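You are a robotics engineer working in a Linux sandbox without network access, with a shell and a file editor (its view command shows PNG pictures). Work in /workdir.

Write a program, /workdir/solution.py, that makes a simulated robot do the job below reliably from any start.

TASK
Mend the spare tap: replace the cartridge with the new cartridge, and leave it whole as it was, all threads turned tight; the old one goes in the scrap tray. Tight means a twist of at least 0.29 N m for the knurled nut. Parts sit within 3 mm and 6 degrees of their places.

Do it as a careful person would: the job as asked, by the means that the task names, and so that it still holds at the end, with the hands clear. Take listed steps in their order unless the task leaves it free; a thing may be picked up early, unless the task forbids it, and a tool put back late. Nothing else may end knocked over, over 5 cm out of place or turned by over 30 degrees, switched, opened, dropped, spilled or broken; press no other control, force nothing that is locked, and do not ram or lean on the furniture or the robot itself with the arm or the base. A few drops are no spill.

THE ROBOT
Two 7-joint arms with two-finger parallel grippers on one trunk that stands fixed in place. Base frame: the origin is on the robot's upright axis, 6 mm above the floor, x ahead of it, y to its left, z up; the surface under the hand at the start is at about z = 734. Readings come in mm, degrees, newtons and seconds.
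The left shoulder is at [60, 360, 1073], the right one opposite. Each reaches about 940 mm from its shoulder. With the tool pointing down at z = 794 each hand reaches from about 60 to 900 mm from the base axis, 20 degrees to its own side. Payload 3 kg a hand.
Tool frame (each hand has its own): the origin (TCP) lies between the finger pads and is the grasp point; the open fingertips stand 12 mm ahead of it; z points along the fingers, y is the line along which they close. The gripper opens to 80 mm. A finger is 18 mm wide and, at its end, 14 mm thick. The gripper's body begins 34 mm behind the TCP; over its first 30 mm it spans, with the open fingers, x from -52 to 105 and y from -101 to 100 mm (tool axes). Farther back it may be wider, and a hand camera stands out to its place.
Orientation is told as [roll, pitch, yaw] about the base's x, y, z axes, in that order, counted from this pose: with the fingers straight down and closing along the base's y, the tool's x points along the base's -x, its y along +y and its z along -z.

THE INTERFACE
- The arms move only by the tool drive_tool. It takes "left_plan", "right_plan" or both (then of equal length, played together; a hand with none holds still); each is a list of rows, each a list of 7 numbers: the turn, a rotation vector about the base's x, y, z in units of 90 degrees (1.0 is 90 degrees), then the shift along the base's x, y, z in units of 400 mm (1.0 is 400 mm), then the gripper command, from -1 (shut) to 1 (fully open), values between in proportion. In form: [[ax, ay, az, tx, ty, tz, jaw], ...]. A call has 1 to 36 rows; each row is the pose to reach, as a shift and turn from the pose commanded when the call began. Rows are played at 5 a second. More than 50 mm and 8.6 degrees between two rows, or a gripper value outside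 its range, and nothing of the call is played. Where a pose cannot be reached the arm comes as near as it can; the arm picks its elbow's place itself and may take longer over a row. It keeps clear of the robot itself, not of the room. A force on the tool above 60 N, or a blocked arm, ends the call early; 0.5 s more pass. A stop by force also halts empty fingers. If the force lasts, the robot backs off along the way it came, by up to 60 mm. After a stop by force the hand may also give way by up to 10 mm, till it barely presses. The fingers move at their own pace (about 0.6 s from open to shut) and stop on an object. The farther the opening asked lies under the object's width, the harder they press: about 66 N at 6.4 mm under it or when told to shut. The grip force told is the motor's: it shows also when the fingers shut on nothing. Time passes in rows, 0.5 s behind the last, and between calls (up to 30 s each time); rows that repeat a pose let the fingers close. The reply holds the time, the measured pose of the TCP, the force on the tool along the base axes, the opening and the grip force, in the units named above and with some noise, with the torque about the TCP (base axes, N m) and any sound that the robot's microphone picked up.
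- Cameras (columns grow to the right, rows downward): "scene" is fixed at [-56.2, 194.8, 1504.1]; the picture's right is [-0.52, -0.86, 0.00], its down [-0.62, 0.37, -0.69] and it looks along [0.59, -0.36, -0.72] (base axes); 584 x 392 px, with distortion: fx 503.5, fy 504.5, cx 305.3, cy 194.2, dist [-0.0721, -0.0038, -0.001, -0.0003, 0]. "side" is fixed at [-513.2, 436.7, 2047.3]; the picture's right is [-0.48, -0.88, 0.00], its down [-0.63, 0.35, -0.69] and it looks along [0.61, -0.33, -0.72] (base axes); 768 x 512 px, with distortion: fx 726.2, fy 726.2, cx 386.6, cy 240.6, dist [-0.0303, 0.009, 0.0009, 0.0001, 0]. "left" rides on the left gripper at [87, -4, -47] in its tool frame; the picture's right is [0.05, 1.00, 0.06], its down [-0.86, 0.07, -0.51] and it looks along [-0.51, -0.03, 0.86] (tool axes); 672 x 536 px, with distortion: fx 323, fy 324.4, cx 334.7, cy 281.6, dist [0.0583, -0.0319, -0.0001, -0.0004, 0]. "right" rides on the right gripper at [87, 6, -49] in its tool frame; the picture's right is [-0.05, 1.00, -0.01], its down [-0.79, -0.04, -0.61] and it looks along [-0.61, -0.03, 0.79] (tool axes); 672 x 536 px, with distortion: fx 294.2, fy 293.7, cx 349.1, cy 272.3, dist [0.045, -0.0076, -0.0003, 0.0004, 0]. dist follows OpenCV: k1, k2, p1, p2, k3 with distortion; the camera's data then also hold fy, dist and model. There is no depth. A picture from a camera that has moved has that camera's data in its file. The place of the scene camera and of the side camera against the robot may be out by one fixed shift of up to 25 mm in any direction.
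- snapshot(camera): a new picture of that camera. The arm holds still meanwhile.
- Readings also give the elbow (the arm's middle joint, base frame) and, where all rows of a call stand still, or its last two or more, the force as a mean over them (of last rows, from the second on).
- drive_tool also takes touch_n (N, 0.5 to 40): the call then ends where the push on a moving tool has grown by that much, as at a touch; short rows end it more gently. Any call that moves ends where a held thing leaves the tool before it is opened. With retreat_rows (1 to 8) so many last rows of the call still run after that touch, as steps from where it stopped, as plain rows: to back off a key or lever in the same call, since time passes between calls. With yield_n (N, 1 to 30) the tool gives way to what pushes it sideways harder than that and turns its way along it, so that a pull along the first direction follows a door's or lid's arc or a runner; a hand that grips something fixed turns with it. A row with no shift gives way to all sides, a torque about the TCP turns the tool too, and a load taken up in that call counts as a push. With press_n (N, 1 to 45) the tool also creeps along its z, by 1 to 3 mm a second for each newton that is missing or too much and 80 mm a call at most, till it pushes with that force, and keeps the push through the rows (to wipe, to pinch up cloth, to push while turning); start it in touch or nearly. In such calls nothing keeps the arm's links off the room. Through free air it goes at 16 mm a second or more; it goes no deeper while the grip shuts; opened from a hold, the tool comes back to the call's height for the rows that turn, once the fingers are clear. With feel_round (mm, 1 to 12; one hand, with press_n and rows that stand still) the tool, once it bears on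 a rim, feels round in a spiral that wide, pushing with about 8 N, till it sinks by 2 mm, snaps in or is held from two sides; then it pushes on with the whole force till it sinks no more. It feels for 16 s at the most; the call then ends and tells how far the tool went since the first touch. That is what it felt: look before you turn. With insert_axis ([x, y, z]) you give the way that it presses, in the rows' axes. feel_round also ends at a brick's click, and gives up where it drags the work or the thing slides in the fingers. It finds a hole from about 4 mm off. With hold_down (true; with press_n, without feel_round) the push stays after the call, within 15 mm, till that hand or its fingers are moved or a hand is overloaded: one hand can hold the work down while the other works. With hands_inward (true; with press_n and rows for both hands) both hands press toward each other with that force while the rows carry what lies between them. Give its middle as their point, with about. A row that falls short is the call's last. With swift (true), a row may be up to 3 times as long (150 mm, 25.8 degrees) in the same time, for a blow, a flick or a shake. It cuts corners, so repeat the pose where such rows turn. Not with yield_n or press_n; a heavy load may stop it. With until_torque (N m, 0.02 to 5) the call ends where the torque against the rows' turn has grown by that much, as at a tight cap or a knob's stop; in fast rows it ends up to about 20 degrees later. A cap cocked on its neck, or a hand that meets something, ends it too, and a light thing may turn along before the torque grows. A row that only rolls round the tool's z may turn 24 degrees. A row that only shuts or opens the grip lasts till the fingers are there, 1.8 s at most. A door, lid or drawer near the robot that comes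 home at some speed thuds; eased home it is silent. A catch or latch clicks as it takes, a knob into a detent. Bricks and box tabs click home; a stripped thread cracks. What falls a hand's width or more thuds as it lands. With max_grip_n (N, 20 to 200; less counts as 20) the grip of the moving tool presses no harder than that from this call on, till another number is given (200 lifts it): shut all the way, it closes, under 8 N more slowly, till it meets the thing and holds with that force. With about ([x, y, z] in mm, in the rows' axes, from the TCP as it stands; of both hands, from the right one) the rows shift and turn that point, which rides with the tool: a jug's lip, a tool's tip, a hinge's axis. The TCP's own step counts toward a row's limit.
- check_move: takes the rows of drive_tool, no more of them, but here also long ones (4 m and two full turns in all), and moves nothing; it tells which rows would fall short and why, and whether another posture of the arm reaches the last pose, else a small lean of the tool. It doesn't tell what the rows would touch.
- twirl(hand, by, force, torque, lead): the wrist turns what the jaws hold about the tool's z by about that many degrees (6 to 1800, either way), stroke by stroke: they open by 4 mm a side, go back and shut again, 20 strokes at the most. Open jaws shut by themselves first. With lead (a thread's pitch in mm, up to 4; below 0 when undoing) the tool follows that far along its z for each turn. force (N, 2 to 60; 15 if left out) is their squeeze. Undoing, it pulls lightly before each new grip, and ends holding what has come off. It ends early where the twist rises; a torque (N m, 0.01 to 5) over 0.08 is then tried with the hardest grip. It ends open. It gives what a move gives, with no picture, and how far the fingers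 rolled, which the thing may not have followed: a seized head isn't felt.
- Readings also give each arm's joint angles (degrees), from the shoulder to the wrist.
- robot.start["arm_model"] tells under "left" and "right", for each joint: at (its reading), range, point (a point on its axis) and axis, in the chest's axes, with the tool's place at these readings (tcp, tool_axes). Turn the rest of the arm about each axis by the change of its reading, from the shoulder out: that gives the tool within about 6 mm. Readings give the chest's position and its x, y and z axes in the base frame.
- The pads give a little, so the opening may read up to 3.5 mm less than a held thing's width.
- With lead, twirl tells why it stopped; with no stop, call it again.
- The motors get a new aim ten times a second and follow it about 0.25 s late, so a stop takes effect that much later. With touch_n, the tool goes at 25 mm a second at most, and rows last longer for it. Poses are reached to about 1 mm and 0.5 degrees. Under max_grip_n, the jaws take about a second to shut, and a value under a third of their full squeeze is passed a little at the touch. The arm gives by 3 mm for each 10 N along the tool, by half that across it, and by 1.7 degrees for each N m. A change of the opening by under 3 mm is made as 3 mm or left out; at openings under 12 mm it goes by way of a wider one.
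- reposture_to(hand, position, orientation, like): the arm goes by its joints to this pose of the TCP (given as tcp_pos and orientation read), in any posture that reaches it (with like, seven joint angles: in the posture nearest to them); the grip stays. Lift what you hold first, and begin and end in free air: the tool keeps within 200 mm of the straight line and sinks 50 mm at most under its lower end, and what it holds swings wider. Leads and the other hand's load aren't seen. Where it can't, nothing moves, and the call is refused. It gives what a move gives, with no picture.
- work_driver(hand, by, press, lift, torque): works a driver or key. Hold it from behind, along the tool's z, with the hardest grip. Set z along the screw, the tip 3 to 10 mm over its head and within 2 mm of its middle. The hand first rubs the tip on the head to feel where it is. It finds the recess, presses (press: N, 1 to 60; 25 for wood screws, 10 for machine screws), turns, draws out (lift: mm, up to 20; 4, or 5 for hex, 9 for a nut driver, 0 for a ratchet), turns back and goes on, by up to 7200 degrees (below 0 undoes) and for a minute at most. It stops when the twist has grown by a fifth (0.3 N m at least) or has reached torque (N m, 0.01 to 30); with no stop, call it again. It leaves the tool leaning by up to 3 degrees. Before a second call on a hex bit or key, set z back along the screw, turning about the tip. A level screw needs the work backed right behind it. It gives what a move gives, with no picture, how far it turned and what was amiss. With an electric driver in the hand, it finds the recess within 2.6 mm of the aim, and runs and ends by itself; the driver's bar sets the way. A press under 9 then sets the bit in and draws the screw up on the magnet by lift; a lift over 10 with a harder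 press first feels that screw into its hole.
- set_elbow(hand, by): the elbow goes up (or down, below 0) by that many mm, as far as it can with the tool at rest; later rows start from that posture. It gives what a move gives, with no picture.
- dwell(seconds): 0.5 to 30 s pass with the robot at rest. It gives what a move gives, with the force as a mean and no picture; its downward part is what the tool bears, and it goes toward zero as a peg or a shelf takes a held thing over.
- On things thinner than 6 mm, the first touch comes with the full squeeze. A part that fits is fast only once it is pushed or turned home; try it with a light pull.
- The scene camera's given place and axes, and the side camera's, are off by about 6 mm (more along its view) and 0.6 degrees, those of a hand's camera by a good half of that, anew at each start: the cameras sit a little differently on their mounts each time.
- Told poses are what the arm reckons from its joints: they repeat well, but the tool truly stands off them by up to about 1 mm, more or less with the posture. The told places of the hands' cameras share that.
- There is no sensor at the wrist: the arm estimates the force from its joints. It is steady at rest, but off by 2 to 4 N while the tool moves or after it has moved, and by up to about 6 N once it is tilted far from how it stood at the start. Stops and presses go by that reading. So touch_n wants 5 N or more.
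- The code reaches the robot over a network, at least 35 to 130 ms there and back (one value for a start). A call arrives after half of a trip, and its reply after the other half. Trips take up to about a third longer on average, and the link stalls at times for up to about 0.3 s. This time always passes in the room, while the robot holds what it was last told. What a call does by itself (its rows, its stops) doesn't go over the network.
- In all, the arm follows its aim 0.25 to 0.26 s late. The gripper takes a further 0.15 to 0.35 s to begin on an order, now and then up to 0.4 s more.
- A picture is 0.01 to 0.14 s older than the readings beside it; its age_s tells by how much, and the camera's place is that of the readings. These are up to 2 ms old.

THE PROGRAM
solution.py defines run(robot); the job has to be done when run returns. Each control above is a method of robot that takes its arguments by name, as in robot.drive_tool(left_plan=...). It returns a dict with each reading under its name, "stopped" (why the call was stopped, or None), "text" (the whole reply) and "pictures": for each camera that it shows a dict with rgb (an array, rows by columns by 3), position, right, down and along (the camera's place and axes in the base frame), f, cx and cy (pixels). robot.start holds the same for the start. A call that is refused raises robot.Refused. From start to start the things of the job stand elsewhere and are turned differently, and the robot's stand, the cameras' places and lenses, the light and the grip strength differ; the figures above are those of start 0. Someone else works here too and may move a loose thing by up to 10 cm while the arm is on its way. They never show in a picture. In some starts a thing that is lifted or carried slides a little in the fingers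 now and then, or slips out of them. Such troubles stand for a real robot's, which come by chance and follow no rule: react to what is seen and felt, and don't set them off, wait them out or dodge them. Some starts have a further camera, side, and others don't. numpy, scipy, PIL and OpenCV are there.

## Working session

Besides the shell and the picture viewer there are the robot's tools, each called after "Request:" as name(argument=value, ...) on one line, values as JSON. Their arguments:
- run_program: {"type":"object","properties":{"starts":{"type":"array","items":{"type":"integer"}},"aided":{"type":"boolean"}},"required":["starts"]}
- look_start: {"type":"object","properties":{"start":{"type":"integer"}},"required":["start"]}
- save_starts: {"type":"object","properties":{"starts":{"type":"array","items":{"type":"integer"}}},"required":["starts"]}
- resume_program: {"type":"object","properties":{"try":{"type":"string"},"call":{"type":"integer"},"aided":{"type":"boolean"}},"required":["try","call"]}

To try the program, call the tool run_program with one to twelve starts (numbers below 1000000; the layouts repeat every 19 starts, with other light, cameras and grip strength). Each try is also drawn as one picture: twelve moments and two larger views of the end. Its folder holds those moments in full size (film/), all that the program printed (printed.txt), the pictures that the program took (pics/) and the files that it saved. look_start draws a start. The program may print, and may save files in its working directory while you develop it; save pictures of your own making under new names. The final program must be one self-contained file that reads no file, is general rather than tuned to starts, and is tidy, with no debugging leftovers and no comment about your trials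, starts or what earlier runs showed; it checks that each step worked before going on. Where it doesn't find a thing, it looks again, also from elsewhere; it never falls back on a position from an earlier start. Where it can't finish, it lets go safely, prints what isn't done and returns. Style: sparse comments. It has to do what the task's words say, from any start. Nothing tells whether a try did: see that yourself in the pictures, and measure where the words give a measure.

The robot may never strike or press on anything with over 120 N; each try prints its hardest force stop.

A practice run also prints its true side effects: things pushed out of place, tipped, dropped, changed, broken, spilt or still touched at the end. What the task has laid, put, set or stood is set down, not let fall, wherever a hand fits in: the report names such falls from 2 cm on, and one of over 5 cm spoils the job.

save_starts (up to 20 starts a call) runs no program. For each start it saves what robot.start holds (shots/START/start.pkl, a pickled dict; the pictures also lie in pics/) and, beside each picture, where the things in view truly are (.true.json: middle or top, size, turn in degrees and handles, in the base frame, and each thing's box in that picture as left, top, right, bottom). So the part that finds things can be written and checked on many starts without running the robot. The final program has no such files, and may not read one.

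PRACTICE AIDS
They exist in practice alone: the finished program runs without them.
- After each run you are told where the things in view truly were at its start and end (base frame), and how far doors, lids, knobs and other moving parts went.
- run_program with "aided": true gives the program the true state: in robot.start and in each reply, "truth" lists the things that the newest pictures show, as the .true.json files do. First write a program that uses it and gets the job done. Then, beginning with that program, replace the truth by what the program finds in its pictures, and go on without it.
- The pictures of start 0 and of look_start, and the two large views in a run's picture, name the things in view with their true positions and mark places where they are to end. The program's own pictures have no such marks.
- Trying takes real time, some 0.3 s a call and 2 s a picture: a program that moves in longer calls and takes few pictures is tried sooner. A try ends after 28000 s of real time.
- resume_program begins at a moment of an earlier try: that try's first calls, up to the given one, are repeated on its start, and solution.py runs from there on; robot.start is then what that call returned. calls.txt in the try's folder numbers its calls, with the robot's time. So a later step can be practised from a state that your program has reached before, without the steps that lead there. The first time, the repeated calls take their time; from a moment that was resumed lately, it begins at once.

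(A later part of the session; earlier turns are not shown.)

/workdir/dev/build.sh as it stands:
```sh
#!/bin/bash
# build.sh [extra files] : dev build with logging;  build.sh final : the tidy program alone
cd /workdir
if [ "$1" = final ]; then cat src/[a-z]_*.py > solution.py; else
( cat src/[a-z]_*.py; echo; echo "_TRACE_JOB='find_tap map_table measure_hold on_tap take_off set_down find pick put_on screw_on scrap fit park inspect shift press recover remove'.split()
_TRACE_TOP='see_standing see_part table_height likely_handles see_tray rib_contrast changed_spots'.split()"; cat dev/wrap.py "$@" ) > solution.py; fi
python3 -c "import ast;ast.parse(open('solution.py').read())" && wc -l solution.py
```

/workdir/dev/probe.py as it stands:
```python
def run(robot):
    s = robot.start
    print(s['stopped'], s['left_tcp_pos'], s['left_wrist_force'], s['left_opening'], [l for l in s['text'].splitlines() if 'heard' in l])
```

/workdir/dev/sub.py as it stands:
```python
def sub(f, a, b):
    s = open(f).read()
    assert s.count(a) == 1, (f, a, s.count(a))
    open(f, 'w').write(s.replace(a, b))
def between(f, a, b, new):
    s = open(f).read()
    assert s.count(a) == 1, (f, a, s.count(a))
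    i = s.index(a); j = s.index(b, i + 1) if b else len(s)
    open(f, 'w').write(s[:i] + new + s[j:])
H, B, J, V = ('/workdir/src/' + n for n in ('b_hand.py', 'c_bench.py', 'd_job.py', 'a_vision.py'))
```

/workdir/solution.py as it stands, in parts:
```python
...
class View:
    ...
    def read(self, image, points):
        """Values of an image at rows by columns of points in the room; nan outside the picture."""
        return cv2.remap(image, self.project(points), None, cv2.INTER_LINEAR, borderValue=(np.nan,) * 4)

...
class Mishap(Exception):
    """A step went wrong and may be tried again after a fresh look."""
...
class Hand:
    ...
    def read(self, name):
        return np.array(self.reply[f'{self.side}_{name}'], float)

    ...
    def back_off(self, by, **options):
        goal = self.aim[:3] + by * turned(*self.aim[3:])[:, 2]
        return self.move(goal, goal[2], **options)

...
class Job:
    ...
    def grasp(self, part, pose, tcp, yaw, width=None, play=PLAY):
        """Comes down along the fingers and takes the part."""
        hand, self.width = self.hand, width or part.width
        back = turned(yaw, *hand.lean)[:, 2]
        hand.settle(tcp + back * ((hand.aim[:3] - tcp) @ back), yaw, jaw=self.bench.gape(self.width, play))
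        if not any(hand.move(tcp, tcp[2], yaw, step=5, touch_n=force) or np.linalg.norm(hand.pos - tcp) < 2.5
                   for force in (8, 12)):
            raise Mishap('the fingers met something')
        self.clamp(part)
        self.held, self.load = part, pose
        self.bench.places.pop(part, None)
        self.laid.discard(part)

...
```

Request:
resume_program(try="036_start2016", call=349)

```text
start 2016: the program ran to its end; ended at 678 s after 0 calls; force stops 1, the hardest at 60 N; side effects: none; picture: runs/041_start2016/film.png
truly, at the start (base frame, mm): new cartridge middle [627.0, 93.0, 771.0], turned 101.0 degrees; cover dome middle [506.0, 62.0, 839.0], turned -94.0 degrees; mixer handle middle [472.0, 65.0, 881.0], turned -94.0 degrees; scrap top [536.0, -85.0, 736.0], turned -84.0 degrees; pink soap bottle middle [605.0, -248.0, 781.0], turned -110.0 degrees; green soap bottle middle [664.0, -347.0, 781.0], turned -119.0 degrees; pink pump head middle [505.0, -387.0, 743.0], turned -66.0 degrees; palm brush middle [396.0, -270.0, 767.0], turned -101.0 degrees; scrap tray middle [536.0, -85.0, 744.0], turned -84.0 degrees; cream gift box right inner wall middle [560.0, 339.0, 733.0], turned to 0.0 degrees (shut 90.0, open 0.0); cream gift box right wall top middle [552.0, 370.0, 733.0], turned to 0.0 degrees (shut 90.0, open 0.0); cream gift box right front ear middle [460.0, 387.0, 733.0], turned to -0.0 degrees (shut 90.0, open 0.0); cream gift box right outer wall middle [543.0, 401.0, 733.0], turned to -0.0 degrees (shut 90.0, open 0.0); cream gift box right back ear middle [622.0, 431.0, 733.0], turned to 0.0 degrees (shut 90.0, open 0.0); soap holder middle [619.0, -549.0, 746.0], turned -103.0 degrees
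truly, at the end (base frame, mm): new cartridge middle [505.0, 62.0, 841.0], turned -95.0 degrees; thrust ring middle [507.0, 62.0, 845.0], turned -94.0 degrees; knurled nut middle [506.0, 62.0, 836.0], turned -102.0 degrees; cover dome middle [506.0, 62.0, 839.0], turned -95.0 degrees; mixer handle middle [472.0, 64.0, 882.0], turned -94.0 degrees; cartridge middle [534.0, -85.0, 775.0], turned -98.0 degrees; scrap top [537.0, -86.0, 736.0], turned -84.0 degrees; scrap tray middle [537.0, -86.0, 744.0], turned -84.0 degrees; spare tap leaflet middle [798.0, 86.0, 865.0], turned -105.0 degrees; cream gift box right inner wall middle [560.0, 339.0, 733.0], turned to 0.0 degrees (shut 90.0, open 0.0); pink soap bottle middle [605.0, -248.0, 781.0], turned -110.0 degrees; cream gift box right wall top middle [552.0, 370.0, 733.0], turned to 0.0 degrees (shut 90.0, open 0.0); cream gift box right front ear middle [460.0, 387.0, 733.0], turned to -0.0 degrees (shut 90.0, open 0.0); palm brush middle [396.0, -270.0, 767.0], turned -101.0 degrees; cream gift box right outer wall middle [543.0, 401.0, 733.0], turned to -0.0 degrees (shut 90.0, open 0.0); drip grid middle [417.0, -556.0, 744.0], turned -120.0 degrees
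truly, parts that move: cream gift box right inner wall turns from 90 (shut) to 0 (open) degrees: 0 at the start, 0 to 0 on the way, 0 at the end; cream gift box right wall top turns from 90 (shut) to 0 (open) degrees: 0 at the start, 0 to 0 on the way, 0 at the end; cream gift box right front ear turns from 90 (shut) to 0 (open) degrees: -0 at the start, -0 to -0 on the way, -0 at the end; cream gift box right outer wall turns from 90 (shut) to 0 (open) degrees: -0 at the start, -0 to -0 on the way, -0 at the end; cream gift box right back ear turns from 90 (shut) to 0 (open) degrees: 0 at the start, 0 to 0 on the way, 0 at the end; cream gift box right lid wing turns from 90 (shut) to 0 (open) degrees: 0 at the start, 0 to 0 on the way, 0 at the end; cream gift box front wall turns from 90 (shut) to 0 (open) degrees: 0 at the start, 0 to 0 on the way, 0 at the end
None [505.8, 61.0, 929.6] [-0.5, 1.9, -1.5] 63.6 []
```

```bash
cd /workdir && dev/build.sh final
```

```text
1580 solution.py
```

```bash
cd /workdir && cp dev/probe.py solution.py
```

```text
(no output)
```

Request:
resume_program(try="036_start2016", call=303)

```text
start 2016: the program ran to its end; ended at 604 s after 0 calls; force stops 1, the hardest at 60 N; side effects: mx nut is still touched; picture: runs/042_start2016/film.png
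truly, at the start (base frame, mm): new cartridge middle [627.0, 93.0, 771.0], turned 101.0 degrees; cover dome middle [506.0, 62.0, 839.0], turned -94.0 degrees; mixer handle middle [472.0, 65.0, 881.0], turned -94.0 degrees; scrap top [536.0, -85.0, 736.0], turned -84.0 degrees; pink soap bottle middle [605.0, -248.0, 781.0], turned -110.0 degrees; green soap bottle middle [664.0, -347.0, 781.0], turned -119.0 degrees; pink pump head middle [505.0, -387.0, 743.0], turned -66.0 degrees; palm brush middle [396.0, -270.0, 767.0], turned -101.0 degrees; scrap tray middle [536.0, -85.0, 744.0], turned -84.0 degrees; cream gift box right inner wall middle [560.0, 339.0, 733.0], turned to 0.0 degrees (shut 90.0, open 0.0); cream gift box right wall top middle [552.0, 370.0, 733.0], turned to 0.0 degrees (shut 90.0, open 0.0); cream gift box right front ear middle [460.0, 387.0, 733.0], turned to -0.0 degrees (shut 90.0, open 0.0); cream gift box right outer wall middle [543.0, 401.0, 733.0], turned to -0.0 degrees (shut 90.0, open 0.0); cream gift box right back ear middle [622.0, 431.0, 733.0], turned to 0.0 degrees (shut 90.0, open 0.0); soap holder middle [619.0, -549.0, 746.0], turned -103.0 degrees
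truly, at the end (base frame, mm): new cartridge middle [505.0, 62.0, 841.0], turned -95.0 degrees; thrust ring middle [507.0, 62.0, 845.0], turned -94.0 degrees; knurled nut middle [506.0, 62.0, 836.0], turned -101.0 degrees; cover dome middle [413.0, 148.0, 757.0], turned -156.0 degrees; mixer handle middle [489.0, 208.0, 749.0], turned -156.0 degrees; cartridge middle [534.0, -85.0, 775.0], turned -98.0 degrees; scrap top [537.0, -86.0, 736.0], turned -84.0 degrees; scrap tray middle [537.0, -86.0, 744.0], turned -84.0 degrees; spare tap leaflet middle [798.0, 86.0, 865.0], turned -105.0 degrees; cream gift box right inner wall middle [560.0, 339.0, 733.0], turned to 0.0 degrees (shut 90.0, open 0.0); cream gift box right wall top middle [552.0, 370.0, 733.0], turned to 0.0 degrees (shut 90.0, open 0.0); pink soap bottle middle [605.0, -248.0, 781.0], turned -110.0 degrees; cream gift box right front ear middle [460.0, 387.0, 733.0], turned to -0.0 degrees (shut 90.0, open 0.0); cream gift box right outer wall middle [543.0, 401.0, 733.0], turned to -0.0 degrees (shut 90.0, open 0.0); palm brush middle [396.0, -270.0, 767.0], turned -101.0 degrees; cream gift box right back ear middle [622.0, 431.0, 733.0], turned to 0.0 degrees (shut 90.0, open 0.0)
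truly, parts that move: cream gift box right inner wall turns from 90 (shut) to 0 (open) degrees: 0 at the start, 0 to 0 on the way, 0 at the end; cream gift box right wall top turns from 90 (shut) to 0 (open) degrees: 0 at the start, 0 to 0 on the way, 0 at the end; cream gift box right front ear turns from 90 (shut) to 0 (open) degrees: -0 at the start, -0 to -0 on the way, -0 at the end; cream gift box right outer wall turns from 90 (shut) to 0 (open) degrees: -0 at the start, -0 to -0 on the way, -0 at the end; cream gift box right back ear turns from 90 (shut) to 0 (open) degrees: 0 at the start, 0 to 0 on the way, 0 at the end; cream gift box right lid wing turns from 90 (shut) to 0 (open) degrees: 0 at the start, 0 to 0 on the way, 0 at the end
stopped in row 6 (left hand): the torque grew by the amount asked; the commanded pose is now the measured one [506.5, 61.8, 851.7] [0.9, 0.6, -0.5] 48.5 []
```

```bash
cd /workdir && dev/build.sh final
```

```text
1580 solution.py
```

```bash
cd /workdir && cp dev/probe.py solution.py
```

```text
(no output)
```

Request:
resume_program(try="036_start2016", call=242)

```text
start 2016: the program ran to its end; ended at 451 s after 0 calls; force stops 1, the hardest at 60 N; side effects: the hand isn't clear of mx nut; picture: runs/043_start2016/film.png
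truly, at the start (base frame, mm): new cartridge middle [627.0, 93.0, 771.0], turned 101.0 degrees; cover dome middle [506.0, 62.0, 839.0], turned -94.0 degrees; mixer handle middle [472.0, 65.0, 881.0], turned -94.0 degrees; scrap top [536.0, -85.0, 736.0], turned -84.0 degrees; pink soap bottle middle [605.0, -248.0, 781.0], turned -110.0 degrees; green soap bottle middle [664.0, -347.0, 781.0], turned -119.0 degrees; pink pump head middle [505.0, -387.0, 743.0], turned -66.0 degrees; palm brush middle [396.0, -270.0, 767.0], turned -101.0 degrees; scrap tray middle [536.0, -85.0, 744.0], turned -84.0 degrees; cream gift box right inner wall middle [560.0, 339.0, 733.0], turned to 0.0 degrees (shut 90.0, open 0.0); cream gift box right wall top middle [552.0, 370.0, 733.0], turned to 0.0 degrees (shut 90.0, open 0.0); cream gift box right front ear middle [460.0, 387.0, 733.0], turned to -0.0 degrees (shut 90.0, open 0.0); cream gift box right outer wall middle [543.0, 401.0, 733.0], turned to -0.0 degrees (shut 90.0, open 0.0); cream gift box right back ear middle [622.0, 431.0, 733.0], turned to 0.0 degrees (shut 90.0, open 0.0); soap holder middle [619.0, -549.0, 746.0], turned -103.0 degrees
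truly, at the end (base frame, mm): new cartridge middle [505.0, 62.0, 841.0], turned -95.0 degrees; thrust ring middle [507.0, 62.0, 845.0], turned -94.0 degrees; knurled nut middle [587.0, 210.0, 751.0], turned 21.0 degrees; cover dome middle [413.0, 148.0, 757.0], turned -156.0 degrees; mixer handle middle [489.0, 208.0, 749.0], turned -156.0 degrees; cartridge middle [534.0, -85.0, 775.0], turned -98.0 degrees; scrap top [537.0, -86.0, 736.0], turned -84.0 degrees; cream gift box right inner wall middle [560.0, 339.0, 733.0], turned to 0.0 degrees (shut 90.0, open 0.0); spare tap leaflet middle [798.0, 86.0, 865.0], turned -105.0 degrees; cream gift box right wall top middle [552.0, 370.0, 733.0], turned to 0.0 degrees (shut 90.0, open 0.0); scrap tray middle [537.0, -86.0, 744.0], turned -84.0 degrees; cream gift box right outer wall middle [543.0, 401.0, 733.0], turned to -0.0 degrees (shut 90.0, open 0.0); cream gift box right front ear middle [460.0, 387.0, 733.0], turned to -0.0 degrees (shut 90.0, open 0.0); cream gift box right back ear middle [622.0, 431.0, 733.0], turned to 0.0 degrees (shut 90.0, open 0.0); cream gift box right lid wing middle [703.0, 464.0, 733.0], turned to 0.0 degrees (shut 90.0, open 0.0); cream gift box middle [511.0, 520.0, 733.0], turned -75.0 degrees
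truly, parts that move: cream gift box right inner wall turns from 90 (shut) to 0 (open) degrees: 0 at the start, 0 to 0 on the way, 0 at the end; cream gift box right wall top turns from 90 (shut) to 0 (open) degrees: 0 at the start, 0 to 0 on the way, 0 at the end; cream gift box right front ear turns from 90 (shut) to 0 (open) degrees: -0 at the start, -0 to -0 on the way, -0 at the end; cream gift box right outer wall turns from 90 (shut) to 0 (open) degrees: -0 at the start, -0 to -0 on the way, -0 at the end; cream gift box right back ear turns from 90 (shut) to 0 (open) degrees: 0 at the start, 0 to 0 on the way, 0 at the end; cream gift box right lid wing turns from 90 (shut) to 0 (open) degrees: 0 at the start, 0 to 0 on the way, 0 at the end
stopped in row 1 (left hand): the force on the tool passed its limit at 60 N (the readings are from after the stop); the commanded pose is now the measured one [592.7, 148.8, 782.1] [-0.1, 0.6, 1.8] 79.6 []
```

```bash
cd /workdir && dev/build.sh final
```

```text
1580 solution.py
```

```bash
cd /workdir && python3 - <<'E'
exec(open('/workdir/dev/sub.py').read())
sub(J,'''            raise Mishap('the fingers met something')
''','''            hand.back_off(10, step=5)
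            raise Mishap('the fingers met something')
''')
E
rm -rf dev/old/src11; cp -r src dev/old/src11; dev/build.sh final && cp solution.py dev/old/final3.py && awk 'length>120' solution.py; diff dev/old/final2.py solution.py
```

```text
1581 solution.py
550,553c550,554
< def rib_contrast(view, pose, scale, neutral):
<     """How much of the blue of the new cartridge's barrel is missing where the pose puts the rib."""
<     def blue(turn, radius):
<         return blueness(view, pose.place(scale * (np.arange(19, 31)[:, None] * Z - radius * heading(turn))), neutral)
---
> def rib_contrast(view, pose, scale):
>     """By how much a strip near where the pose puts the rib is paler than the blue barrel beside it, all the way up."""
>     def paleness(turn, radius):
>         strips = np.arange(21, 35)[:, None, None] * Z - radius * heading(turn + spread(16, 4))
>         return view.read(view.tone, pose.place(scale * strips)) @ (1, 2 / 3, -1 / 3)
555,556c556
<     flanks = min(blue(-35, 17.2), blue(35, 17.2))
<     return (flanks - blue(0, 19.9)) / max(flanks, 0.3)
---
>     return np.nan_to_num(paleness(0, 19.9) - np.maximum(paleness(-28, 17.2), paleness(28, 17.2))).min(0).max()
925a926
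> RIB_FAINT, RIB_CLEAR = 0.17, 0.3
1171c1172
<         contrasts = np.array([0.0 if self.hand.can_face(pose.pos, yaw) else 0.3 for yaw in yaws])
---
>         contrasts = np.array([0.0 if self.hand.can_face(pose.pos, yaw) else RIB_FAINT for yaw in yaws])
1173c1174
<             if contrasts.max() < 0.55:
---
>             if contrasts.max() < RIB_CLEAR:
1178c1179
<                 contrasts[k] = rib_contrast(view, seen, bench.scale, bench.neutral)
---
>                 contrasts[k] = rib_contrast(view, seen, bench.scale)
1215a1217
>             hand.back_off(10, step=5)
1230a1233,1238
>     def check_rib(self):
>         """Looks for the rib again on the held cartridge, where nothing hides it."""
>         facing = Pose(self.load.pos, self.load.rot @ turned(-self.hold.yaw))
>         if (rib_contrast(self.hand.look(), facing, self.bench.scale) > RIB_CLEAR) != (abs(wrap(self.hold.yaw)) < 45):
>             raise Mishap('its rib is on another side')
> 
1406c1414,1415
<         self.measure_hold()
---
>         if self.measure_hold() and part is NEW:
>             self.check_rib()
```

Request:
run_program(starts=[2034,2035,2036,2037,2038,2039,2040,2041,2042,2043,2044,2045])

```text
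start 2034: the program ran to its end; ended at 771 s after 422 calls; force stops 0; side effects: none; picture: runs/044_start2034/film.png
truly, at the start (base frame, mm): new cartridge middle [724.0, 85.0, 770.0], turned -28.0 degrees; cover dome middle [601.0, 1.0, 835.0], turned -91.0 degrees; mixer handle middle [568.0, 1.0, 876.0], turned -91.0 degrees; scrap top [630.0, -127.0, 735.0], turned -79.0 degrees; pink soap bottle middle [691.0, -336.0, 781.0], turned -65.0 degrees; palm brush middle [580.0, -333.0, 767.0], turned -131.0 degrees; cream gift box right inner wall middle [611.0, 312.0, 733.0], turned to 0.0 degrees (shut 90.0, open 0.0); cream gift box right wall top middle [601.0, 342.0, 733.0], turned to 0.0 degrees (shut 90.0, open 0.0); cream gift box right front ear middle [508.0, 353.0, 733.0], turned to -0.0 degrees (shut 90.0, open 0.0); cream gift box right outer wall middle [590.0, 372.0, 733.0], turned to -0.0 degrees (shut 90.0, open 0.0); scrap tray middle [630.0, -127.0, 743.0], turned -79.0 degrees; green soap bottle middle [760.0, -404.0, 781.0], turned -109.0 degrees; cream gift box right back ear middle [668.0, 406.0, 733.0], turned to 0.0 degrees (shut 90.0, open 0.0); pink pump head middle [591.0, -437.0, 742.0], turned -85.0 degrees; cream gift box front wall middle [471.0, 462.0, 733.0], turned to 0.0 degrees (shut 90.0, open 0.0); cream gift box middle [552.0, 489.0, 733.0], turned -72.0 degrees
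truly, at the end (base frame, mm): new cartridge middle [599.0, 1.0, 837.0], turned -92.0 degrees; cover dome middle [601.0, 1.0, 835.0], turned -91.0 degrees; mixer handle middle [568.0, 2.0, 876.0], turned -91.0 degrees; cartridge middle [629.0, -127.0, 774.0], turned -113.0 degrees; scrap top [630.0, -127.0, 735.0], turned -79.0 degrees; cream gift box left front ear middle [435.0, 571.0, 733.0], turned to -0.0 degrees (shut 90.0, open 0.0); cream gift box front wall middle [471.0, 462.0, 733.0], turned to 0.0 degrees (shut 90.0, open 0.0)
truly, parts that move: cream gift box right inner wall turns from 90 (shut) to 0 (open) degrees: 0 at the start, 0 to 0 on the way, 0 at the end; cream gift box right wall top turns from 90 (shut) to 0 (open) degrees: 0 at the start, 0 to 0 on the way, 0 at the end; cream gift box right front ear turns from 90 (shut) to 0 (open) degrees: -0 at the start, -0 to -0 on the way, -0 at the end; cream gift box right outer wall turns from 90 (shut) to 0 (open) degrees: -0 at the start, -0 to -0 on the way, -0 at the end; cream gift box right back ear turns from 90 (shut) to 0 (open) degrees: 0 at the start, 0 to 0 on the way, 0 at the end; cream gift box front wall turns from 90 (shut) to 0 (open) degrees: 0 at the start, 0 to 0 on the way, 0 at the end; cream gift box back wall turns from 90 (shut) to 0 (open) degrees: -0 at the start, -0 to -0 on the way, -0 at the end; cream gift box right lid wing turns from 90 (shut) to 0 (open) degrees: 0 at the start, 0 to 0 on the way, 0 at the end
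Trying to fit the nut: it was no longer there.
The nut is tightened with 0.73 N m.
The tap is mended.

start 2035: the program ran to its end; ended at 672 s after 349 calls; force stops 0; side effects: none; picture: runs/044_start2035/film.png
truly, at the start (base frame, mm): new cartridge middle [627.0, 93.0, 771.0], turned 101.0 degrees; cover dome middle [506.0, 62.0, 839.0], turned -94.0 degrees; mixer handle middle [472.0, 65.0, 881.0], turned -94.0 degrees; scrap top [536.0, -85.0, 736.0], turned -84.0 degrees; pink soap bottle middle [605.0, -248.0, 781.0], turned -110.0 degrees; green soap bottle middle [664.0, -347.0, 781.0], turned -119.0 degrees; scrap tray middle [536.0, -85.0, 744.0], turned -84.0 degrees; palm brush middle [396.0, -270.0, 767.0], turned -101.0 degrees; pink pump head middle [505.0, -387.0, 743.0], turned -66.0 degrees; cream gift box right front ear middle [460.0, 387.0, 733.0], turned to -0.0 degrees (shut 90.0, open 0.0); cream gift box right inner wall middle [560.0, 339.0, 733.0], turned to 0.0 degrees (shut 90.0, open 0.0); cream gift box right wall top middle [552.0, 370.0, 733.0], turned to 0.0 degrees (shut 90.0, open 0.0); cream gift box right outer wall middle [543.0, 401.0, 733.0], turned to -0.0 degrees (shut 90.0, open 0.0)
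truly, at the end (base frame, mm): new cartridge middle [505.0, 62.0, 841.0], turned -94.0 degrees; cover dome middle [506.0, 62.0, 839.0], turned -95.0 degrees; mixer handle middle [472.0, 64.0, 881.0], turned -94.0 degrees; cartridge middle [534.0, -85.0, 775.0], turned -98.0 degrees; scrap top [537.0, -86.0, 736.0], turned -84.0 degrees; drip grid middle [417.0, -556.0, 744.0], turned -120.0 degrees; cream gift box left front ear middle [400.0, 609.0, 733.0], turned to -0.0 degrees (shut 90.0, open 0.0); cream gift box front wall middle [429.0, 497.0, 733.0], turned to 0.0 degrees (shut 90.0, open 0.0)
truly, parts that move: cream gift box right front ear turns from 90 (shut) to 0 (open) degrees: -0 at the start, -0 to -0 on the way, -0 at the end; cream gift box right inner wall turns from 90 (shut) to 0 (open) degrees: 0 at the start, 0 to 0 on the way, 0 at the end; cream gift box right wall top turns from 90 (shut) to 0 (open) degrees: 0 at the start, 0 to 0 on the way, 0 at the end; cream gift box right outer wall turns from 90 (shut) to 0 (open) degrees: -0 at the start, -0 to -0 on the way, -0 at the end; cream gift box front wall turns from 90 (shut) to 0 (open) degrees: 0 at the start, 0 to 0 on the way, 0 at the end; cream gift box right back ear turns from 90 (shut) to 0 (open) degrees: 0 at the start, 0 to 0 on the way, 0 at the end; cream gift box right lid wing turns from 90 (shut) to 0 (open) degrees: 0 at the start, 0 to 0 on the way, 0 at the end; cream gift box back wall turns from 90 (shut) to 0 (open) degrees: -0 at the start, -0 to -0 on the way, -0 at the end
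The nut is tightened with 0.80 N m.
The tap is mended.

start 2036: the program ran to its end; ended at 748 s after 390 calls; force stops 0; side effects: none; picture: runs/044_start2036/film.png
truly, at the start (base frame, mm): new cartridge middle [363.0, -65.0, 768.0], turned 7.0 degrees; cover dome middle [516.0, -79.0, 833.0], turned -93.0 degrees; mixer handle middle [483.0, -78.0, 874.0], turned -93.0 degrees; scrap top [543.0, -220.0, 734.0], turned -90.0 degrees; palm brush middle [514.0, -384.0, 765.0], turned -106.0 degrees; pink soap bottle middle [587.0, -437.0, 779.0], turned -49.0 degrees; scrap tray middle [543.0, -220.0, 742.0], turned -90.0 degrees; cream gift box right lid wing middle [649.0, 262.0, 731.0], turned to 0.0 degrees (shut 90.0, open 0.0); cream gift box right back ear middle [562.0, 268.0, 731.0], turned to 0.0 degrees (shut 90.0, open 0.0); green soap bottle middle [686.0, -497.0, 779.0], turned -136.0 degrees; cream gift box right inner wall middle [466.0, 213.0, 731.0], turned to 0.0 degrees (shut 90.0, open 0.0); cream gift box right wall top middle [472.0, 245.0, 731.0], turned to 0.0 degrees (shut 90.0, open 0.0); pink pump head middle [479.0, -524.0, 741.0], turned -90.0 degrees; spare tap leaflet middle [746.0, -67.0, 863.0], turned -95.0 degrees; cream gift box right outer wall middle [478.0, 276.0, 731.0], turned to -0.0 degrees (shut 90.0, open 0.0); cream gift box lid middle [668.0, 364.0, 731.0], turned to -0.0 degrees (shut 90.0, open 0.0)
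truly, at the end (base frame, mm): new cartridge middle [515.0, -79.0, 835.0], turned -93.0 degrees; cover dome middle [516.0, -79.0, 833.0], turned -82.0 degrees; mixer handle middle [483.0, -78.0, 874.0], turned -92.0 degrees; cartridge middle [538.0, -217.0, 772.0], turned -94.0 degrees; scrap top [544.0, -221.0, 734.0], turned -90.0 degrees; cream gift box left front ear middle [442.0, 526.0, 731.0], turned to -0.0 degrees (shut 90.0, open 0.0); pink pump head middle [479.0, -524.0, 741.0], turned -90.0 degrees; cream gift box front wall middle [419.0, 413.0, 731.0], turned to 0.0 degrees (shut 90.0, open 0.0)
truly, parts that move: cream gift box right lid wing turns from 90 (shut) to 0 (open) degrees: 0 at the start, 0 to 0 on the way, 0 at the end; cream gift box right back ear turns from 90 (shut) to 0 (open) degrees: 0 at the start, 0 to 0 on the way, 0 at the end; cream gift box right inner wall turns from 90 (shut) to 0 (open) degrees: 0 at the start, 0 to 0 on the way, 0 at the end; cream gift box right wall top turns from 90 (shut) to 0 (open) degrees: 0 at the start, 0 to 0 on the way, 0 at the end; cream gift box right outer wall turns from 90 (shut) to 0 (open) degrees: -0 at the start, -0 to -0 on the way, -0 at the end; cream gift box lid turns from 90 (shut) to 0 (open) degrees: -0 at the start, -0 to -0 on the way, -0 at the end; cream gift box back wall turns from 90 (shut) to 0 (open) degrees: -0 at the start, -0 to -0 on the way, -0 at the end; cream gift box tuck flap turns from 90 (shut) to 0 (open) degrees: -0 at the start, -0 to -0 on the way, -0 at the end
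The nut is tightened with 0.99 N m.
Trying to fit the dome: it was no longer there.
The tap is mended.

start 2037: the program ran to its end; ended at 1030 s after 621 calls; force stops 0; side effects: none; picture: runs/044_start2037/film.png
truly, at the start (base frame, mm): new cartridge middle [545.0, 134.0, 776.0], turned 140.0 degrees; cover dome middle [484.0, 20.0, 839.0], turned -93.0 degrees; mixer handle middle [452.0, 22.0, 879.0], turned -93.0 degrees; scrap top [502.0, -143.0, 743.0], turned -86.0 degrees; pink soap bottle middle [624.0, -304.0, 788.0], turned -88.0 degrees; palm brush middle [475.0, -293.0, 776.0], turned -131.0 degrees; scrap tray middle [502.0, -143.0, 751.0], turned -86.0 degrees; green soap bottle middle [652.0, -405.0, 788.0], turned -88.0 degrees; pink pump head middle [496.0, -410.0, 749.0], turned -101.0 degrees; cream gift box right lid wing middle [605.0, 420.0, 740.0], turned to 0.0 degrees (shut 90.0, open 0.0); cream gift box right back ear middle [523.0, 448.0, 740.0], turned to 0.0 degrees (shut 90.0, open 0.0); cream gift box right inner wall middle [415.0, 421.0, 740.0], turned to 0.0 degrees (shut 90.0, open 0.0); cream gift box right wall top middle [429.0, 450.0, 740.0], turned to 0.0 degrees (shut 90.0, open 0.0); cream gift box right outer wall middle [444.0, 479.0, 740.0], turned to -0.0 degrees (shut 90.0, open 0.0)
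truly, at the end (base frame, mm): new cartridge middle [482.0, 21.0, 841.0], turned -93.0 degrees; knurled nut middle [484.0, 20.0, 836.0], turned -64.0 degrees; cover dome middle [484.0, 20.0, 839.0], turned -93.0 degrees; mixer handle middle [459.0, 194.0, 751.0], turned -24.0 degrees; cartridge middle [497.0, -141.0, 780.0], turned -89.0 degrees; scrap top [502.0, -143.0, 743.0], turned -86.0 degrees; cream gift box right front ear middle [372.0, 523.0, 740.0], turned to -0.0 degrees (shut 90.0, open 0.0); drip grid middle [417.0, -519.0, 749.0], turned -88.0 degrees; cream gift box right outer wall middle [444.0, 479.0, 740.0], turned to -0.0 degrees (shut 90.0, open 0.0); cream gift box right wall top middle [429.0, 450.0, 740.0], turned to 0.0 degrees (shut 90.0, open 0.0); cream gift box right inner wall middle [415.0, 421.0, 740.0], turned to 0.0 degrees (shut 90.0, open 0.0)
truly, parts that move: cream gift box right lid wing turns from 90 (shut) to 0 (open) degrees: 0 at the start, 0 to 0 on the way, 0 at the end; cream gift box right back ear turns from 90 (shut) to 0 (open) degrees: 0 at the start, 0 to 0 on the way, 0 at the end; cream gift box right inner wall turns from 90 (shut) to 0 (open) degrees: 0 at the start, 0 to 0 on the way, 0 at the end; cream gift box right wall top turns from 90 (shut) to 0 (open) degrees: 0 at the start, 0 to 0 on the way, 0 at the end; cream gift box right outer wall turns from 90 (shut) to 0 (open) degrees: -0 at the start, -0 to -0 on the way, -0 at the end; cream gift box right front ear turns from 90 (shut) to 0 (open) degrees: -0 at the start, -0 to -0 on the way, -0 at the end; cream gift box tuck flap turns from 90 (shut) to 0 (open) degrees: -0 at the start, -0 to -0 on the way, -0 at the end; cream gift box lid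 turns from 90 (shut) to 0 (open) degrees: -0 at the start, -0 to -0 on the way, -0 at the end
Trying to take off the handle: it slipped out of the fingers.
Trying to fit the new cartridge: it slipped out of the fingers.
Trying to fit the ring: it slipped out of the fingers.
The nut is tightened with 1.16 N m.
Trying to fit the handle: the left arm could not rise.
Trying to fit the handle: there is no room to put it down.
Trying to fit the handle: there is no room to put it down.
Trying to fit the handle: there is no room to put it down.
Trying to fit the handle: there is no room to put it down.
Trying to fit the handle: there is no room to put it down.
Trying to fit the handle: there is no room to put it down.
Trying to fit the handle: there is no room to put it down.
Not done: fit the handle; see that the old cartridge is still in the tray.

start 2038: the program ran to its end; ended at 682 s after 386 calls; force stops 0; side effects: none; picture: runs/044_start2038/film.png
truly, at the start (base frame, mm): new cartridge middle [503.0, 185.0, 772.0], turned -9.0 degrees; cover dome middle [419.0, 48.0, 836.0], turned -85.0 degrees; mixer handle middle [387.0, 45.0, 877.0], turned -85.0 degrees; scrap top [475.0, -96.0, 738.0], turned -99.0 degrees; pink soap bottle middle [580.0, -252.0, 783.0], turned -90.0 degrees; green soap bottle middle [635.0, -364.0, 783.0], turned -92.0 degrees; spare tap leaflet middle [679.0, 128.0, 866.0], turned -82.0 degrees; pink pump head middle [481.0, -321.0, 744.0], turned -57.0 degrees; cream gift box right lid wing middle [474.0, 480.0, 735.0], turned to 0.0 degrees (shut 90.0, open 0.0); soap set leaflet middle [828.0, -445.0, 866.0], turned -80.0 degrees; palm brush middle [409.0, -285.0, 766.0], turned -68.0 degrees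; scrap tray middle [475.0, -96.0, 746.0], turned -99.0 degrees; cream gift box right back ear middle [389.0, 462.0, 735.0], turned to 0.0 degrees (shut 90.0, open 0.0); cream gift box tuck flap middle [546.0, 588.0, 735.0], turned to -0.0 degrees (shut 90.0, open 0.0); gift box leaflet middle [769.0, 620.0, 866.0], turned -85.0 degrees; cream gift box lid middle [466.0, 583.0, 735.0], turned to -0.0 degrees (shut 90.0, open 0.0)
truly, at the end (base frame, mm): new cartridge middle [418.0, 48.0, 838.0], turned -85.0 degrees; cover dome middle [419.0, 48.0, 836.0], turned -85.0 degrees; mixer handle middle [387.0, 46.0, 877.0], turned -85.0 degrees; cartridge middle [472.0, -94.0, 776.0], turned -90.0 degrees; scrap top [475.0, -96.0, 738.0], turned -99.0 degrees; cream gift box middle [297.0, 571.0, 735.0], turned -86.0 degrees; cream gift box back wall middle [383.0, 577.0, 735.0], turned to -0.0 degrees (shut 90.0, open 0.0); cream gift box right outer wall middle [305.0, 449.0, 735.0], turned to -0.0 degrees (shut 90.0, open 0.0); cream gift box right back ear middle [389.0, 462.0, 735.0], turned to 0.0 degrees (shut 90.0, open 0.0); drip grid middle [421.0, -478.0, 745.0], turned -87.0 degrees; cream gift box front wall middle [212.0, 565.0, 735.0], turned to 0.0 degrees (shut 90.0, open 0.0); cream gift box right wall top middle [308.0, 417.0, 735.0], turned to 0.0 degrees (shut 90.0, open 0.0); cream gift box right front ear middle [221.0, 451.0, 735.0], turned to -0.0 degrees (shut 90.0, open 0.0); cream gift box lid middle [466.0, 583.0, 735.0], turned to -0.0 degrees (shut 90.0, open 0.0); cream gift box right inner wall middle [310.0, 385.0, 735.0], turned to 0.0 degrees (shut 90.0, open 0.0); cream gift box right lid wing middle [474.0, 480.0, 735.0], turned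 to 0.0 degrees (shut 90.0, open 0.0)
truly, parts that move: cream gift box right lid wing turns from 90 (shut) to 0 (open) degrees: 0 at the start, 0 to 0 on the way, 0 at the end; cream gift box right back ear turns from 90 (shut) to 0 (open) degrees: 0 at the start, 0 to 0 on the way, 0 at the end; cream gift box tuck flap turns from 90 (shut) to 0 (open) degrees: -0 at the start, -0 to -0 on the way, -0 at the end; cream gift box lid turns from 90 (shut) to 0 (open) degrees: -0 at the start, -0 to -0 on the way, -0 at the end; cream gift box right inner wall turns from 90 (shut) to 0 (open) degrees: 0 at the start, 0 to 0 on the way, 0 at the end; cream gift box right wall top turns from 90 (shut) to 0 (open) degrees: 0 at the start, 0 to 0 on the way, 0 at the end; cream gift box right outer wall turns from 90 (shut) to 0 (open) degrees: -0 at the start, -0 to -0 on the way, -0 at the end; cream gift box back wall turns from 90 (shut) to 0 (open) degrees: -0 at the start, -0 to -0 on the way, -0 at the end
The nut is tightened with 0.81 N m.
The tap is mended.

start 2039: the program ran to its end; ended at 671 s after 345 calls; force stops 0; side effects: none; picture: runs/044_start2039/film.png
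truly, at the start (base frame, mm): new cartridge middle [348.0, 27.0, 783.0], turned -114.0 degrees; cover dome middle [457.0, -40.0, 852.0], turned -86.0 degrees; mixer handle middle [422.0, -43.0, 896.0], turned -86.0 degrees; scrap top [492.0, -177.0, 746.0], turned -82.0 degrees; pink soap bottle middle [645.0, -335.0, 791.0], turned -94.0 degrees; spare tap leaflet middle [658.0, 15.0, 875.0], turned -82.0 degrees; green soap bottle middle [657.0, -441.0, 791.0], turned -82.0 degrees; palm brush middle [485.0, -363.0, 779.0], turned -44.0 degrees; scrap tray middle [492.0, -177.0, 755.0], turned -82.0 degrees; pink pump head middle [494.0, -463.0, 753.0], turned -136.0 degrees; cream gift box right inner wall middle [416.0, 287.0, 744.0], turned to 0.0 degrees (shut 90.0, open 0.0)
truly, at the end (base frame, mm): new cartridge middle [455.0, -41.0, 854.0], turned -86.0 degrees; cover dome middle [457.0, -40.0, 852.0], turned -87.0 degrees; mixer handle middle [422.0, -43.0, 896.0], turned -86.0 degrees; cartridge middle [490.0, -176.0, 787.0], turned -81.0 degrees; scrap top [492.0, -177.0, 746.0], turned -82.0 degrees; cream gift box left outer wall middle [308.0, 577.0, 744.0], turned to -0.0 degrees (shut 90.0, open 0.0); cream gift box left wall top middle [297.0, 607.0, 744.0], turned to 0.0 degrees (shut 90.0, open 0.0); cream gift box middle [351.0, 462.0, 744.0], turned -70.0 degrees; cream gift box left back ear middle [390.0, 599.0, 744.0], turned to 0.0 degrees (shut 90.0, open 0.0); cream gift box left front ear middle [232.0, 540.0, 744.0], turned to -0.0 degrees (shut 90.0, open 0.0); cream gift box left inner wall middle [286.0, 637.0, 744.0], turned to 0.0 degrees (shut 90.0, open 0.0); cream gift box back wall middle [431.0, 492.0, 744.0], turned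 to -0.0 degrees (shut 90.0, open 0.0); cream gift box front wall middle [271.0, 432.0, 744.0], turned to 0.0 degrees (shut 90.0, open 0.0); drip grid middle [439.0, -657.0, 753.0], turned -61.0 degrees; pink pump head middle [494.0, -463.0, 753.0], turned -136.0 degrees; cream gift box left lid wing middle [475.0, 618.0, 744.0], turned to 0.0 degrees (shut 90.0, open 0.0)
truly, parts that move: cream gift box right inner wall turns from 90 (shut) to 0 (open) degrees: 0 at the start, 0 to 0 on the way, 0 at the end; cream gift box right wall top turns from 90 (shut) to 0 (open) degrees: 0 at the start, 0 to 0 on the way, 0 at the end; cream gift box right outer wall turns from 90 (shut) to 0 (open) degrees: -0 at the start, -0 to -0 on the way, -0 at the end; cream gift box right back ear turns from 90 (shut) to 0 (open) degrees: 0 at the start, 0 to 0 on the way, 0 at the end; cream gift box right front ear turns from 90 (shut) to 0 (open) degrees: -0 at the start, -0 to -0 on the way, -0 at the end; cream gift box right lid wing turns from 90 (shut) to 0 (open) degrees: 0 at the start, 0 to 0 on the way, 0 at the end; cream gift box back wall turns from 90 (shut) to 0 (open) degrees: -0 at the start, -0 to -0 on the way, -0 at the end; cream gift box front wall turns from 90 (shut) to 0 (open) degrees: 0 at the start, 0 to 0 on the way, 0 at the end
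Trying to fit the ring: it was no longer there.
The nut is tightened with 1.49 N m.
The tap is mended.

start 2040: the program ran to its end; ended at 753 s after 404 calls; force stops 0; side effects: none; picture: runs/044_start2040/film.png
truly, at the start (base frame, mm): new cartridge middle [577.0, 125.0, 782.0], turned -85.0 degrees; cover dome middle [443.0, 110.0, 847.0], turned -85.0 degrees; mixer handle middle [410.0, 107.0, 889.0], turned -85.0 degrees; scrap top [471.0, -24.0, 748.0], turned -92.0 degrees; pink soap bottle middle [630.0, -187.0, 793.0], turned -107.0 degrees; green soap bottle middle [587.0, -291.0, 793.0], turned -85.0 degrees; pink pump head middle [517.0, -242.0, 754.0], turned -69.0 degrees; palm brush middle [426.0, -234.0, 778.0], turned -42.0 degrees; cream gift box right inner wall middle [442.0, 407.0, 745.0], turned to 0.0 degrees (shut 90.0, open 0.0); spare tap leaflet middle [718.0, 229.0, 876.0], turned -80.0 degrees; cream gift box right wall top middle [436.0, 438.0, 745.0], turned to 0.0 degrees (shut 90.0, open 0.0); cream gift box right outer wall middle [431.0, 470.0, 745.0], turned to -0.0 degrees (shut 90.0, open 0.0)
truly, at the end (base frame, mm): new cartridge middle [441.0, 110.0, 850.0], turned -85.0 degrees; cover dome middle [443.0, 110.0, 847.0], turned -79.0 degrees; mixer handle middle [410.0, 107.0, 889.0], turned -85.0 degrees; cartridge middle [470.0, -24.0, 786.0], turned -83.0 degrees; scrap top [471.0, -24.0, 748.0], turned -92.0 degrees; cream gift box front wall middle [326.0, 576.0, 745.0], turned to 0.0 degrees (shut 90.0, open 0.0); cream gift box right front ear middle [346.0, 463.0, 745.0], turned to -0.0 degrees (shut 90.0, open 0.0); cream gift box middle [410.0, 591.0, 745.0], turned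 -80.0 degrees; cream gift box right outer wall middle [431.0, 470.0, 745.0], turned to -0.0 degrees (shut 90.0, open 0.0); drip grid middle [464.0, -526.0, 754.0], turned -97.0 degrees; cream gift box right wall top middle [436.0, 438.0, 745.0], turned to 0.0 degrees (shut 90.0, open 0.0); cream gift box left front ear middle [307.0, 689.0, 745.0], turned to -0.0 degrees (shut 90.0, open 0.0); cream gift box right inner wall middle [442.0, 407.0, 745.0], turned to 0.0 degrees (shut 90.0, open 0.0); cream gift box back wall middle [494.0, 605.0, 745.0], turned to -0.0 degrees (shut 90.0, open 0.0); cream gift box left outer wall middle [388.0, 711.0, 745.0], turned to -0.0 degrees (shut 90.0, open 0.0); cream gift box right back ear middle [512.0, 492.0, 745.0], turned to 0.0 degrees (shut 90.0, open 0.0)
truly, parts that move: cream gift box right inner wall turns from 90 (shut) to 0 (open) degrees: 0 at the start, 0 to 0 on the way, 0 at the end; cream gift box right wall top turns from 90 (shut) to 0 (open) degrees: 0 at the start, 0 to 0 on the way, 0 at the end; cream gift box right outer wall turns from 90 (shut) to 0 (open) degrees: -0 at the start, -0 to -0 on the way, -0 at the end; cream gift box right front ear turns from 90 (shut) to 0 (open) degrees: -0 at the start, -0 to -0 on the way, -0 at the end; cream gift box right back ear turns from 90 (shut) to 0 (open) degrees: 0 at the start, 0 to 0 on the way, 0 at the end; cream gift box right lid wing turns from 90 (shut) to 0 (open) degrees: 0 at the start, 0 to 0 on the way, 0 at the end; cream gift box front wall turns from 90 (shut) to 0 (open) degrees: 0 at the start, 0 to 0 on the way, 0 at the end; cream gift box back wall turns from 90 (shut) to 0 (open) degrees: -0 at the start, -0 to -0 on the way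, -0 at the end
Trying to take off the ring: it slipped out of the fingers.
The nut is tightened with 0.84 N m.
Trying to fit the dome: it was no longer there.
The tap is mended.

start 2041: the program ran to its end; ended at 774 s after 404 calls; force stops 0; side effects: none; picture: runs/044_start2041/film.png
truly, at the start (base frame, mm): new cartridge middle [533.0, 194.0, 787.0], turned -62.0 degrees; cover dome middle [579.0, 63.0, 857.0], turned -93.0 degrees; mixer handle middle [543.0, 64.0, 901.0], turned -93.0 degrees; scrap top [600.0, -63.0, 750.0], turned -104.0 degrees; cream gift box right front ear middle [595.0, 372.0, 747.0], turned to -0.0 degrees (shut 90.0, open 0.0); palm brush middle [490.0, -293.0, 782.0], turned -87.0 degrees; green soap bottle middle [664.0, -343.0, 795.0], turned -112.0 degrees; pink pump head middle [604.0, -296.0, 757.0], turned -53.0 degrees; pink soap bottle middle [733.0, -253.0, 795.0], turned -136.0 degrees; cream gift box front wall middle [510.0, 450.0, 747.0], turned to 0.0 degrees (shut 90.0, open 0.0); cream gift box right wall top middle [681.0, 406.0, 747.0], turned to 0.0 degrees (shut 90.0, open 0.0); cream gift box right outer wall middle [658.0, 428.0, 747.0], turned to -0.0 degrees (shut 90.0, open 0.0); cream gift box right inner wall middle [705.0, 384.0, 747.0], turned to 0.0 degrees (shut 90.0, open 0.0); spare tap leaflet middle [806.0, 47.0, 879.0], turned -88.0 degrees; scrap tray middle [600.0, -63.0, 758.0], turned -104.0 degrees
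truly, at the end (base frame, mm): new cartridge middle [577.0, 63.0, 859.0], turned -93.0 degrees; cover dome middle [579.0, 63.0, 857.0], turned -93.0 degrees; mixer handle middle [543.0, 64.0, 901.0], turned -93.0 degrees; cartridge middle [597.0, -61.0, 791.0], turned -109.0 degrees; scrap top [601.0, -63.0, 750.0], turned -104.0 degrees; cream gift box left front ear middle [427.0, 529.0, 747.0], turned to -0.0 degrees (shut 90.0, open 0.0); cream gift box left inner wall middle [432.0, 639.0, 747.0], turned to 0.0 degrees (shut 90.0, open 0.0); cream gift box left wall top middle [455.0, 618.0, 747.0], turned to 0.0 degrees (shut 90.0, open 0.0); cream gift box left outer wall middle [479.0, 595.0, 747.0], turned to -0.0 degrees (shut 90.0, open 0.0); drip grid middle [514.0, -480.0, 758.0], turned -89.0 degrees
truly, parts that move: cream gift box right front ear turns from 90 (shut) to 0 (open) degrees: -0 at the start, -0 to -0 on the way, -0 at the end; cream gift box front wall turns from 90 (shut) to 0 (open) degrees: 0 at the start, 0 to 0 on the way, 0 at the end; cream gift box right wall top turns from 90 (shut) to 0 (open) degrees: 0 at the start, 0 to 0 on the way, 0 at the end; cream gift box right outer wall turns from 90 (shut) to 0 (open) degrees: -0 at the start, -0 to -0 on the way, -0 at the end; cream gift box right inner wall turns from 90 (shut) to 0 (open) degrees: 0 at the start, 0 to 0 on the way, 0 at the end; cream gift box left front ear turns from 90 (shut) to 0 (open) degrees: -0 at the start, -0 to -0 on the way, -0 at the end; cream gift box right back ear turns from 90 (shut) to 0 (open) degrees: 0 at the start, 0 to 0 on the way, 0 at the end; cream gift box back wall turns from 90 (shut) to 0 (open) degrees: -0 at the start, -0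 to -0 on the way, -0 at the end
The nut is tightened with 1.06 N m.
The tap is mended.

start 2042: the program ran to its end; ended at 808 s after 408 calls; force stops 0; side effects: none; picture: runs/044_start2042/film.png
truly, at the start (base frame, mm): new cartridge middle [617.0, 56.0, 778.0], turned -154.0 degrees; cover dome middle [551.0, 84.0, 847.0], turned -89.0 degrees; mixer handle middle [516.0, 83.0, 891.0], turned -89.0 degrees; scrap top [564.0, -76.0, 741.0], turned -86.0 degrees; scrap tray middle [564.0, -76.0, 749.0], turned -86.0 degrees; pink soap bottle middle [748.0, -229.0, 786.0], turned -111.0 degrees; palm brush middle [488.0, -234.0, 770.0], turned -68.0 degrees; pink pump head middle [592.0, -268.0, 748.0], turned -98.0 degrees; green soap bottle middle [673.0, -324.0, 786.0], turned -97.0 degrees; cream gift box right front ear middle [517.0, 412.0, 738.0], turned to -0.0 degrees (shut 90.0, open 0.0); cream gift box front wall middle [425.0, 482.0, 738.0], turned to 0.0 degrees (shut 90.0, open 0.0); cream gift box right wall top middle [600.0, 454.0, 738.0], turned to 0.0 degrees (shut 90.0, open 0.0); cream gift box right inner wall middle [625.0, 435.0, 738.0], turned to 0.0 degrees (shut 90.0, open 0.0); cream gift box right outer wall middle [574.0, 474.0, 738.0], turned to -0.0 degrees (shut 90.0, open 0.0)
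truly, at the end (base frame, mm): new cartridge middle [549.0, 84.0, 849.0], turned -89.0 degrees; cover dome middle [551.0, 84.0, 847.0], turned -89.0 degrees; mixer handle middle [516.0, 83.0, 891.0], turned -88.0 degrees; cartridge middle [563.0, -74.0, 781.0], turned -94.0 degrees; scrap top [565.0, -76.0, 741.0], turned -86.0 degrees; drip grid middle [512.0, -521.0, 749.0], turned -71.0 degrees
truly, parts that move: cream gift box right front ear turns from 90 (shut) to 0 (open) degrees: -0 at the start, -0 to -0 on the way, 0 at the end; cream gift box front wall turns from 90 (shut) to 0 (open) degrees: 0 at the start, 0 to 0 on the way, 0 at the end; cream gift box right wall top turns from 90 (shut) to 0 (open) degrees: 0 at the start, 0 to 0 on the way, 0 at the end; cream gift box right inner wall turns from 90 (shut) to 0 (open) degrees: 0 at the start, 0 to 0 on the way, 0 at the end; cream gift box right outer wall turns from 90 (shut) to 0 (open) degrees: -0 at the start, -0 to -0 on the way, 0 at the end; cream gift box right back ear turns from 90 (shut) to 0 (open) degrees: 0 at the start, 0 to 0 on the way, 0 at the end; cream gift box back wall turns from 90 (shut) to 0 (open) degrees: -0 at the start, -0 to -0 on the way, 0 at the end; cream gift box left front ear turns from 90 (shut) to 0 (open) degrees: 0 at the start, 0 to 0 on the way, 0 at the end
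Trying to take off the handle: it slipped out of the fingers.
The nut is tightened with 0.88 N m.
The tap is mended.

start 2043: the program ran to its end; ended at 704 s after 362 calls; force stops 0; side effects: none; picture: runs/044_start2043/film.png
truly, at the start (base frame, mm): new cartridge middle [618.0, 300.0, 769.0], turned -148.0 degrees; cover dome middle [546.0, 83.0, 833.0], turned -91.0 degrees; mixer handle middle [514.0, 84.0, 873.0], turned -91.0 degrees; scrap top [562.0, -46.0, 736.0], turned -91.0 degrees; cream gift box right inner wall middle [406.0, 429.0, 733.0], turned to 0.0 degrees (shut 90.0, open 0.0); cream gift box right wall top middle [417.0, 459.0, 733.0], turned to 0.0 degrees (shut 90.0, open 0.0); cream gift box right outer wall middle [428.0, 490.0, 733.0], turned to -0.0 degrees (shut 90.0, open 0.0); cream gift box right back ear middle [510.0, 468.0, 733.0], turned to 0.0 degrees (shut 90.0, open 0.0); pink soap bottle middle [659.0, -227.0, 781.0], turned -76.0 degrees; cream gift box right front ear middle [351.0, 525.0, 733.0], turned to -0.0 degrees (shut 90.0, open 0.0); cream gift box right lid wing middle [595.0, 450.0, 733.0], turned to 0.0 degrees (shut 90.0, open 0.0); green soap bottle middle [655.0, -316.0, 781.0], turned -91.0 degrees; scrap tray middle [562.0, -46.0, 743.0], turned -91.0 degrees; palm brush middle [477.0, -266.0, 767.0], turned -121.0 degrees; cream gift box back wall middle [550.0, 576.0, 733.0], turned to -0.0 degrees (shut 90.0, open 0.0); cream gift box middle [469.0, 605.0, 733.0], turned -110.0 degrees
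truly, at the end (base frame, mm): new cartridge middle [545.0, 83.0, 835.0], turned -91.0 degrees; cover dome middle [546.0, 83.0, 833.0], turned -91.0 degrees; mixer handle middle [514.0, 84.0, 873.0], turned -91.0 degrees; cartridge middle [558.0, -42.0, 773.0], turned -94.0 degrees; scrap top [562.0, -46.0, 736.0], turned -91.0 degrees; cream gift box right front ear middle [351.0, 525.0, 733.0], turned to -0.0 degrees (shut 90.0, open 0.0); cream gift box front wall middle [389.0, 634.0, 733.0], turned to 0.0 degrees (shut 90.0, open 0.0); cream gift box right outer wall middle [428.0, 490.0, 733.0], turned to -0.0 degrees (shut 90.0, open 0.0); cream gift box right wall top middle [417.0, 459.0, 733.0], turned to 0.0 degrees (shut 90.0, open 0.0); cream gift box right inner wall middle [406.0, 429.0, 733.0], turned to 0.0 degrees (shut 90.0, open 0.0); drip grid middle [482.0, -507.0, 742.0], turned -72.0 degrees; cream gift box middle [469.0, 605.0, 733.0], turned -110.0 degrees
truly, parts that move: cream gift box right inner wall turns from 90 (shut) to 0 (open) degrees: 0 at the start, 0 to 0 on the way, 0 at the end; cream gift box right wall top turns from 90 (shut) to 0 (open) degrees: 0 at the start, 0 to 0 on the way, 0 at the end; cream gift box right outer wall turns from 90 (shut) to 0 (open) degrees: -0 at the start, -0 to -0 on the way, -0 at the end; cream gift box right back ear turns from 90 (shut) to 0 (open) degrees: 0 at the start, 0 to 0 on the way, 0 at the end; cream gift box right front ear turns from 90 (shut) to 0 (open) degrees: -0 at the start, -0 to -0 on the way, -0 at the end; cream gift box right lid wing turns from 90 (shut) to 0 (open) degrees: 0 at the start, 0 to 0 on the way, 0 at the end; cream gift box back wall turns from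 90 (shut) to 0 (open) degrees: -0 at the start, -0 to -0 on the way, -0 at the end; cream gift box lid turns from 90 (shut) to 0 (open) degrees: -0 at the start, -0 to -0 on the way, -0 at the end
The nut is tightened with 0.84 N m.
The tap is mended.

start 2044: the program ran to its end; ended at 1080 s after 534 calls; force stops 0; side effects: none; picture: runs/044_start2044/film.png
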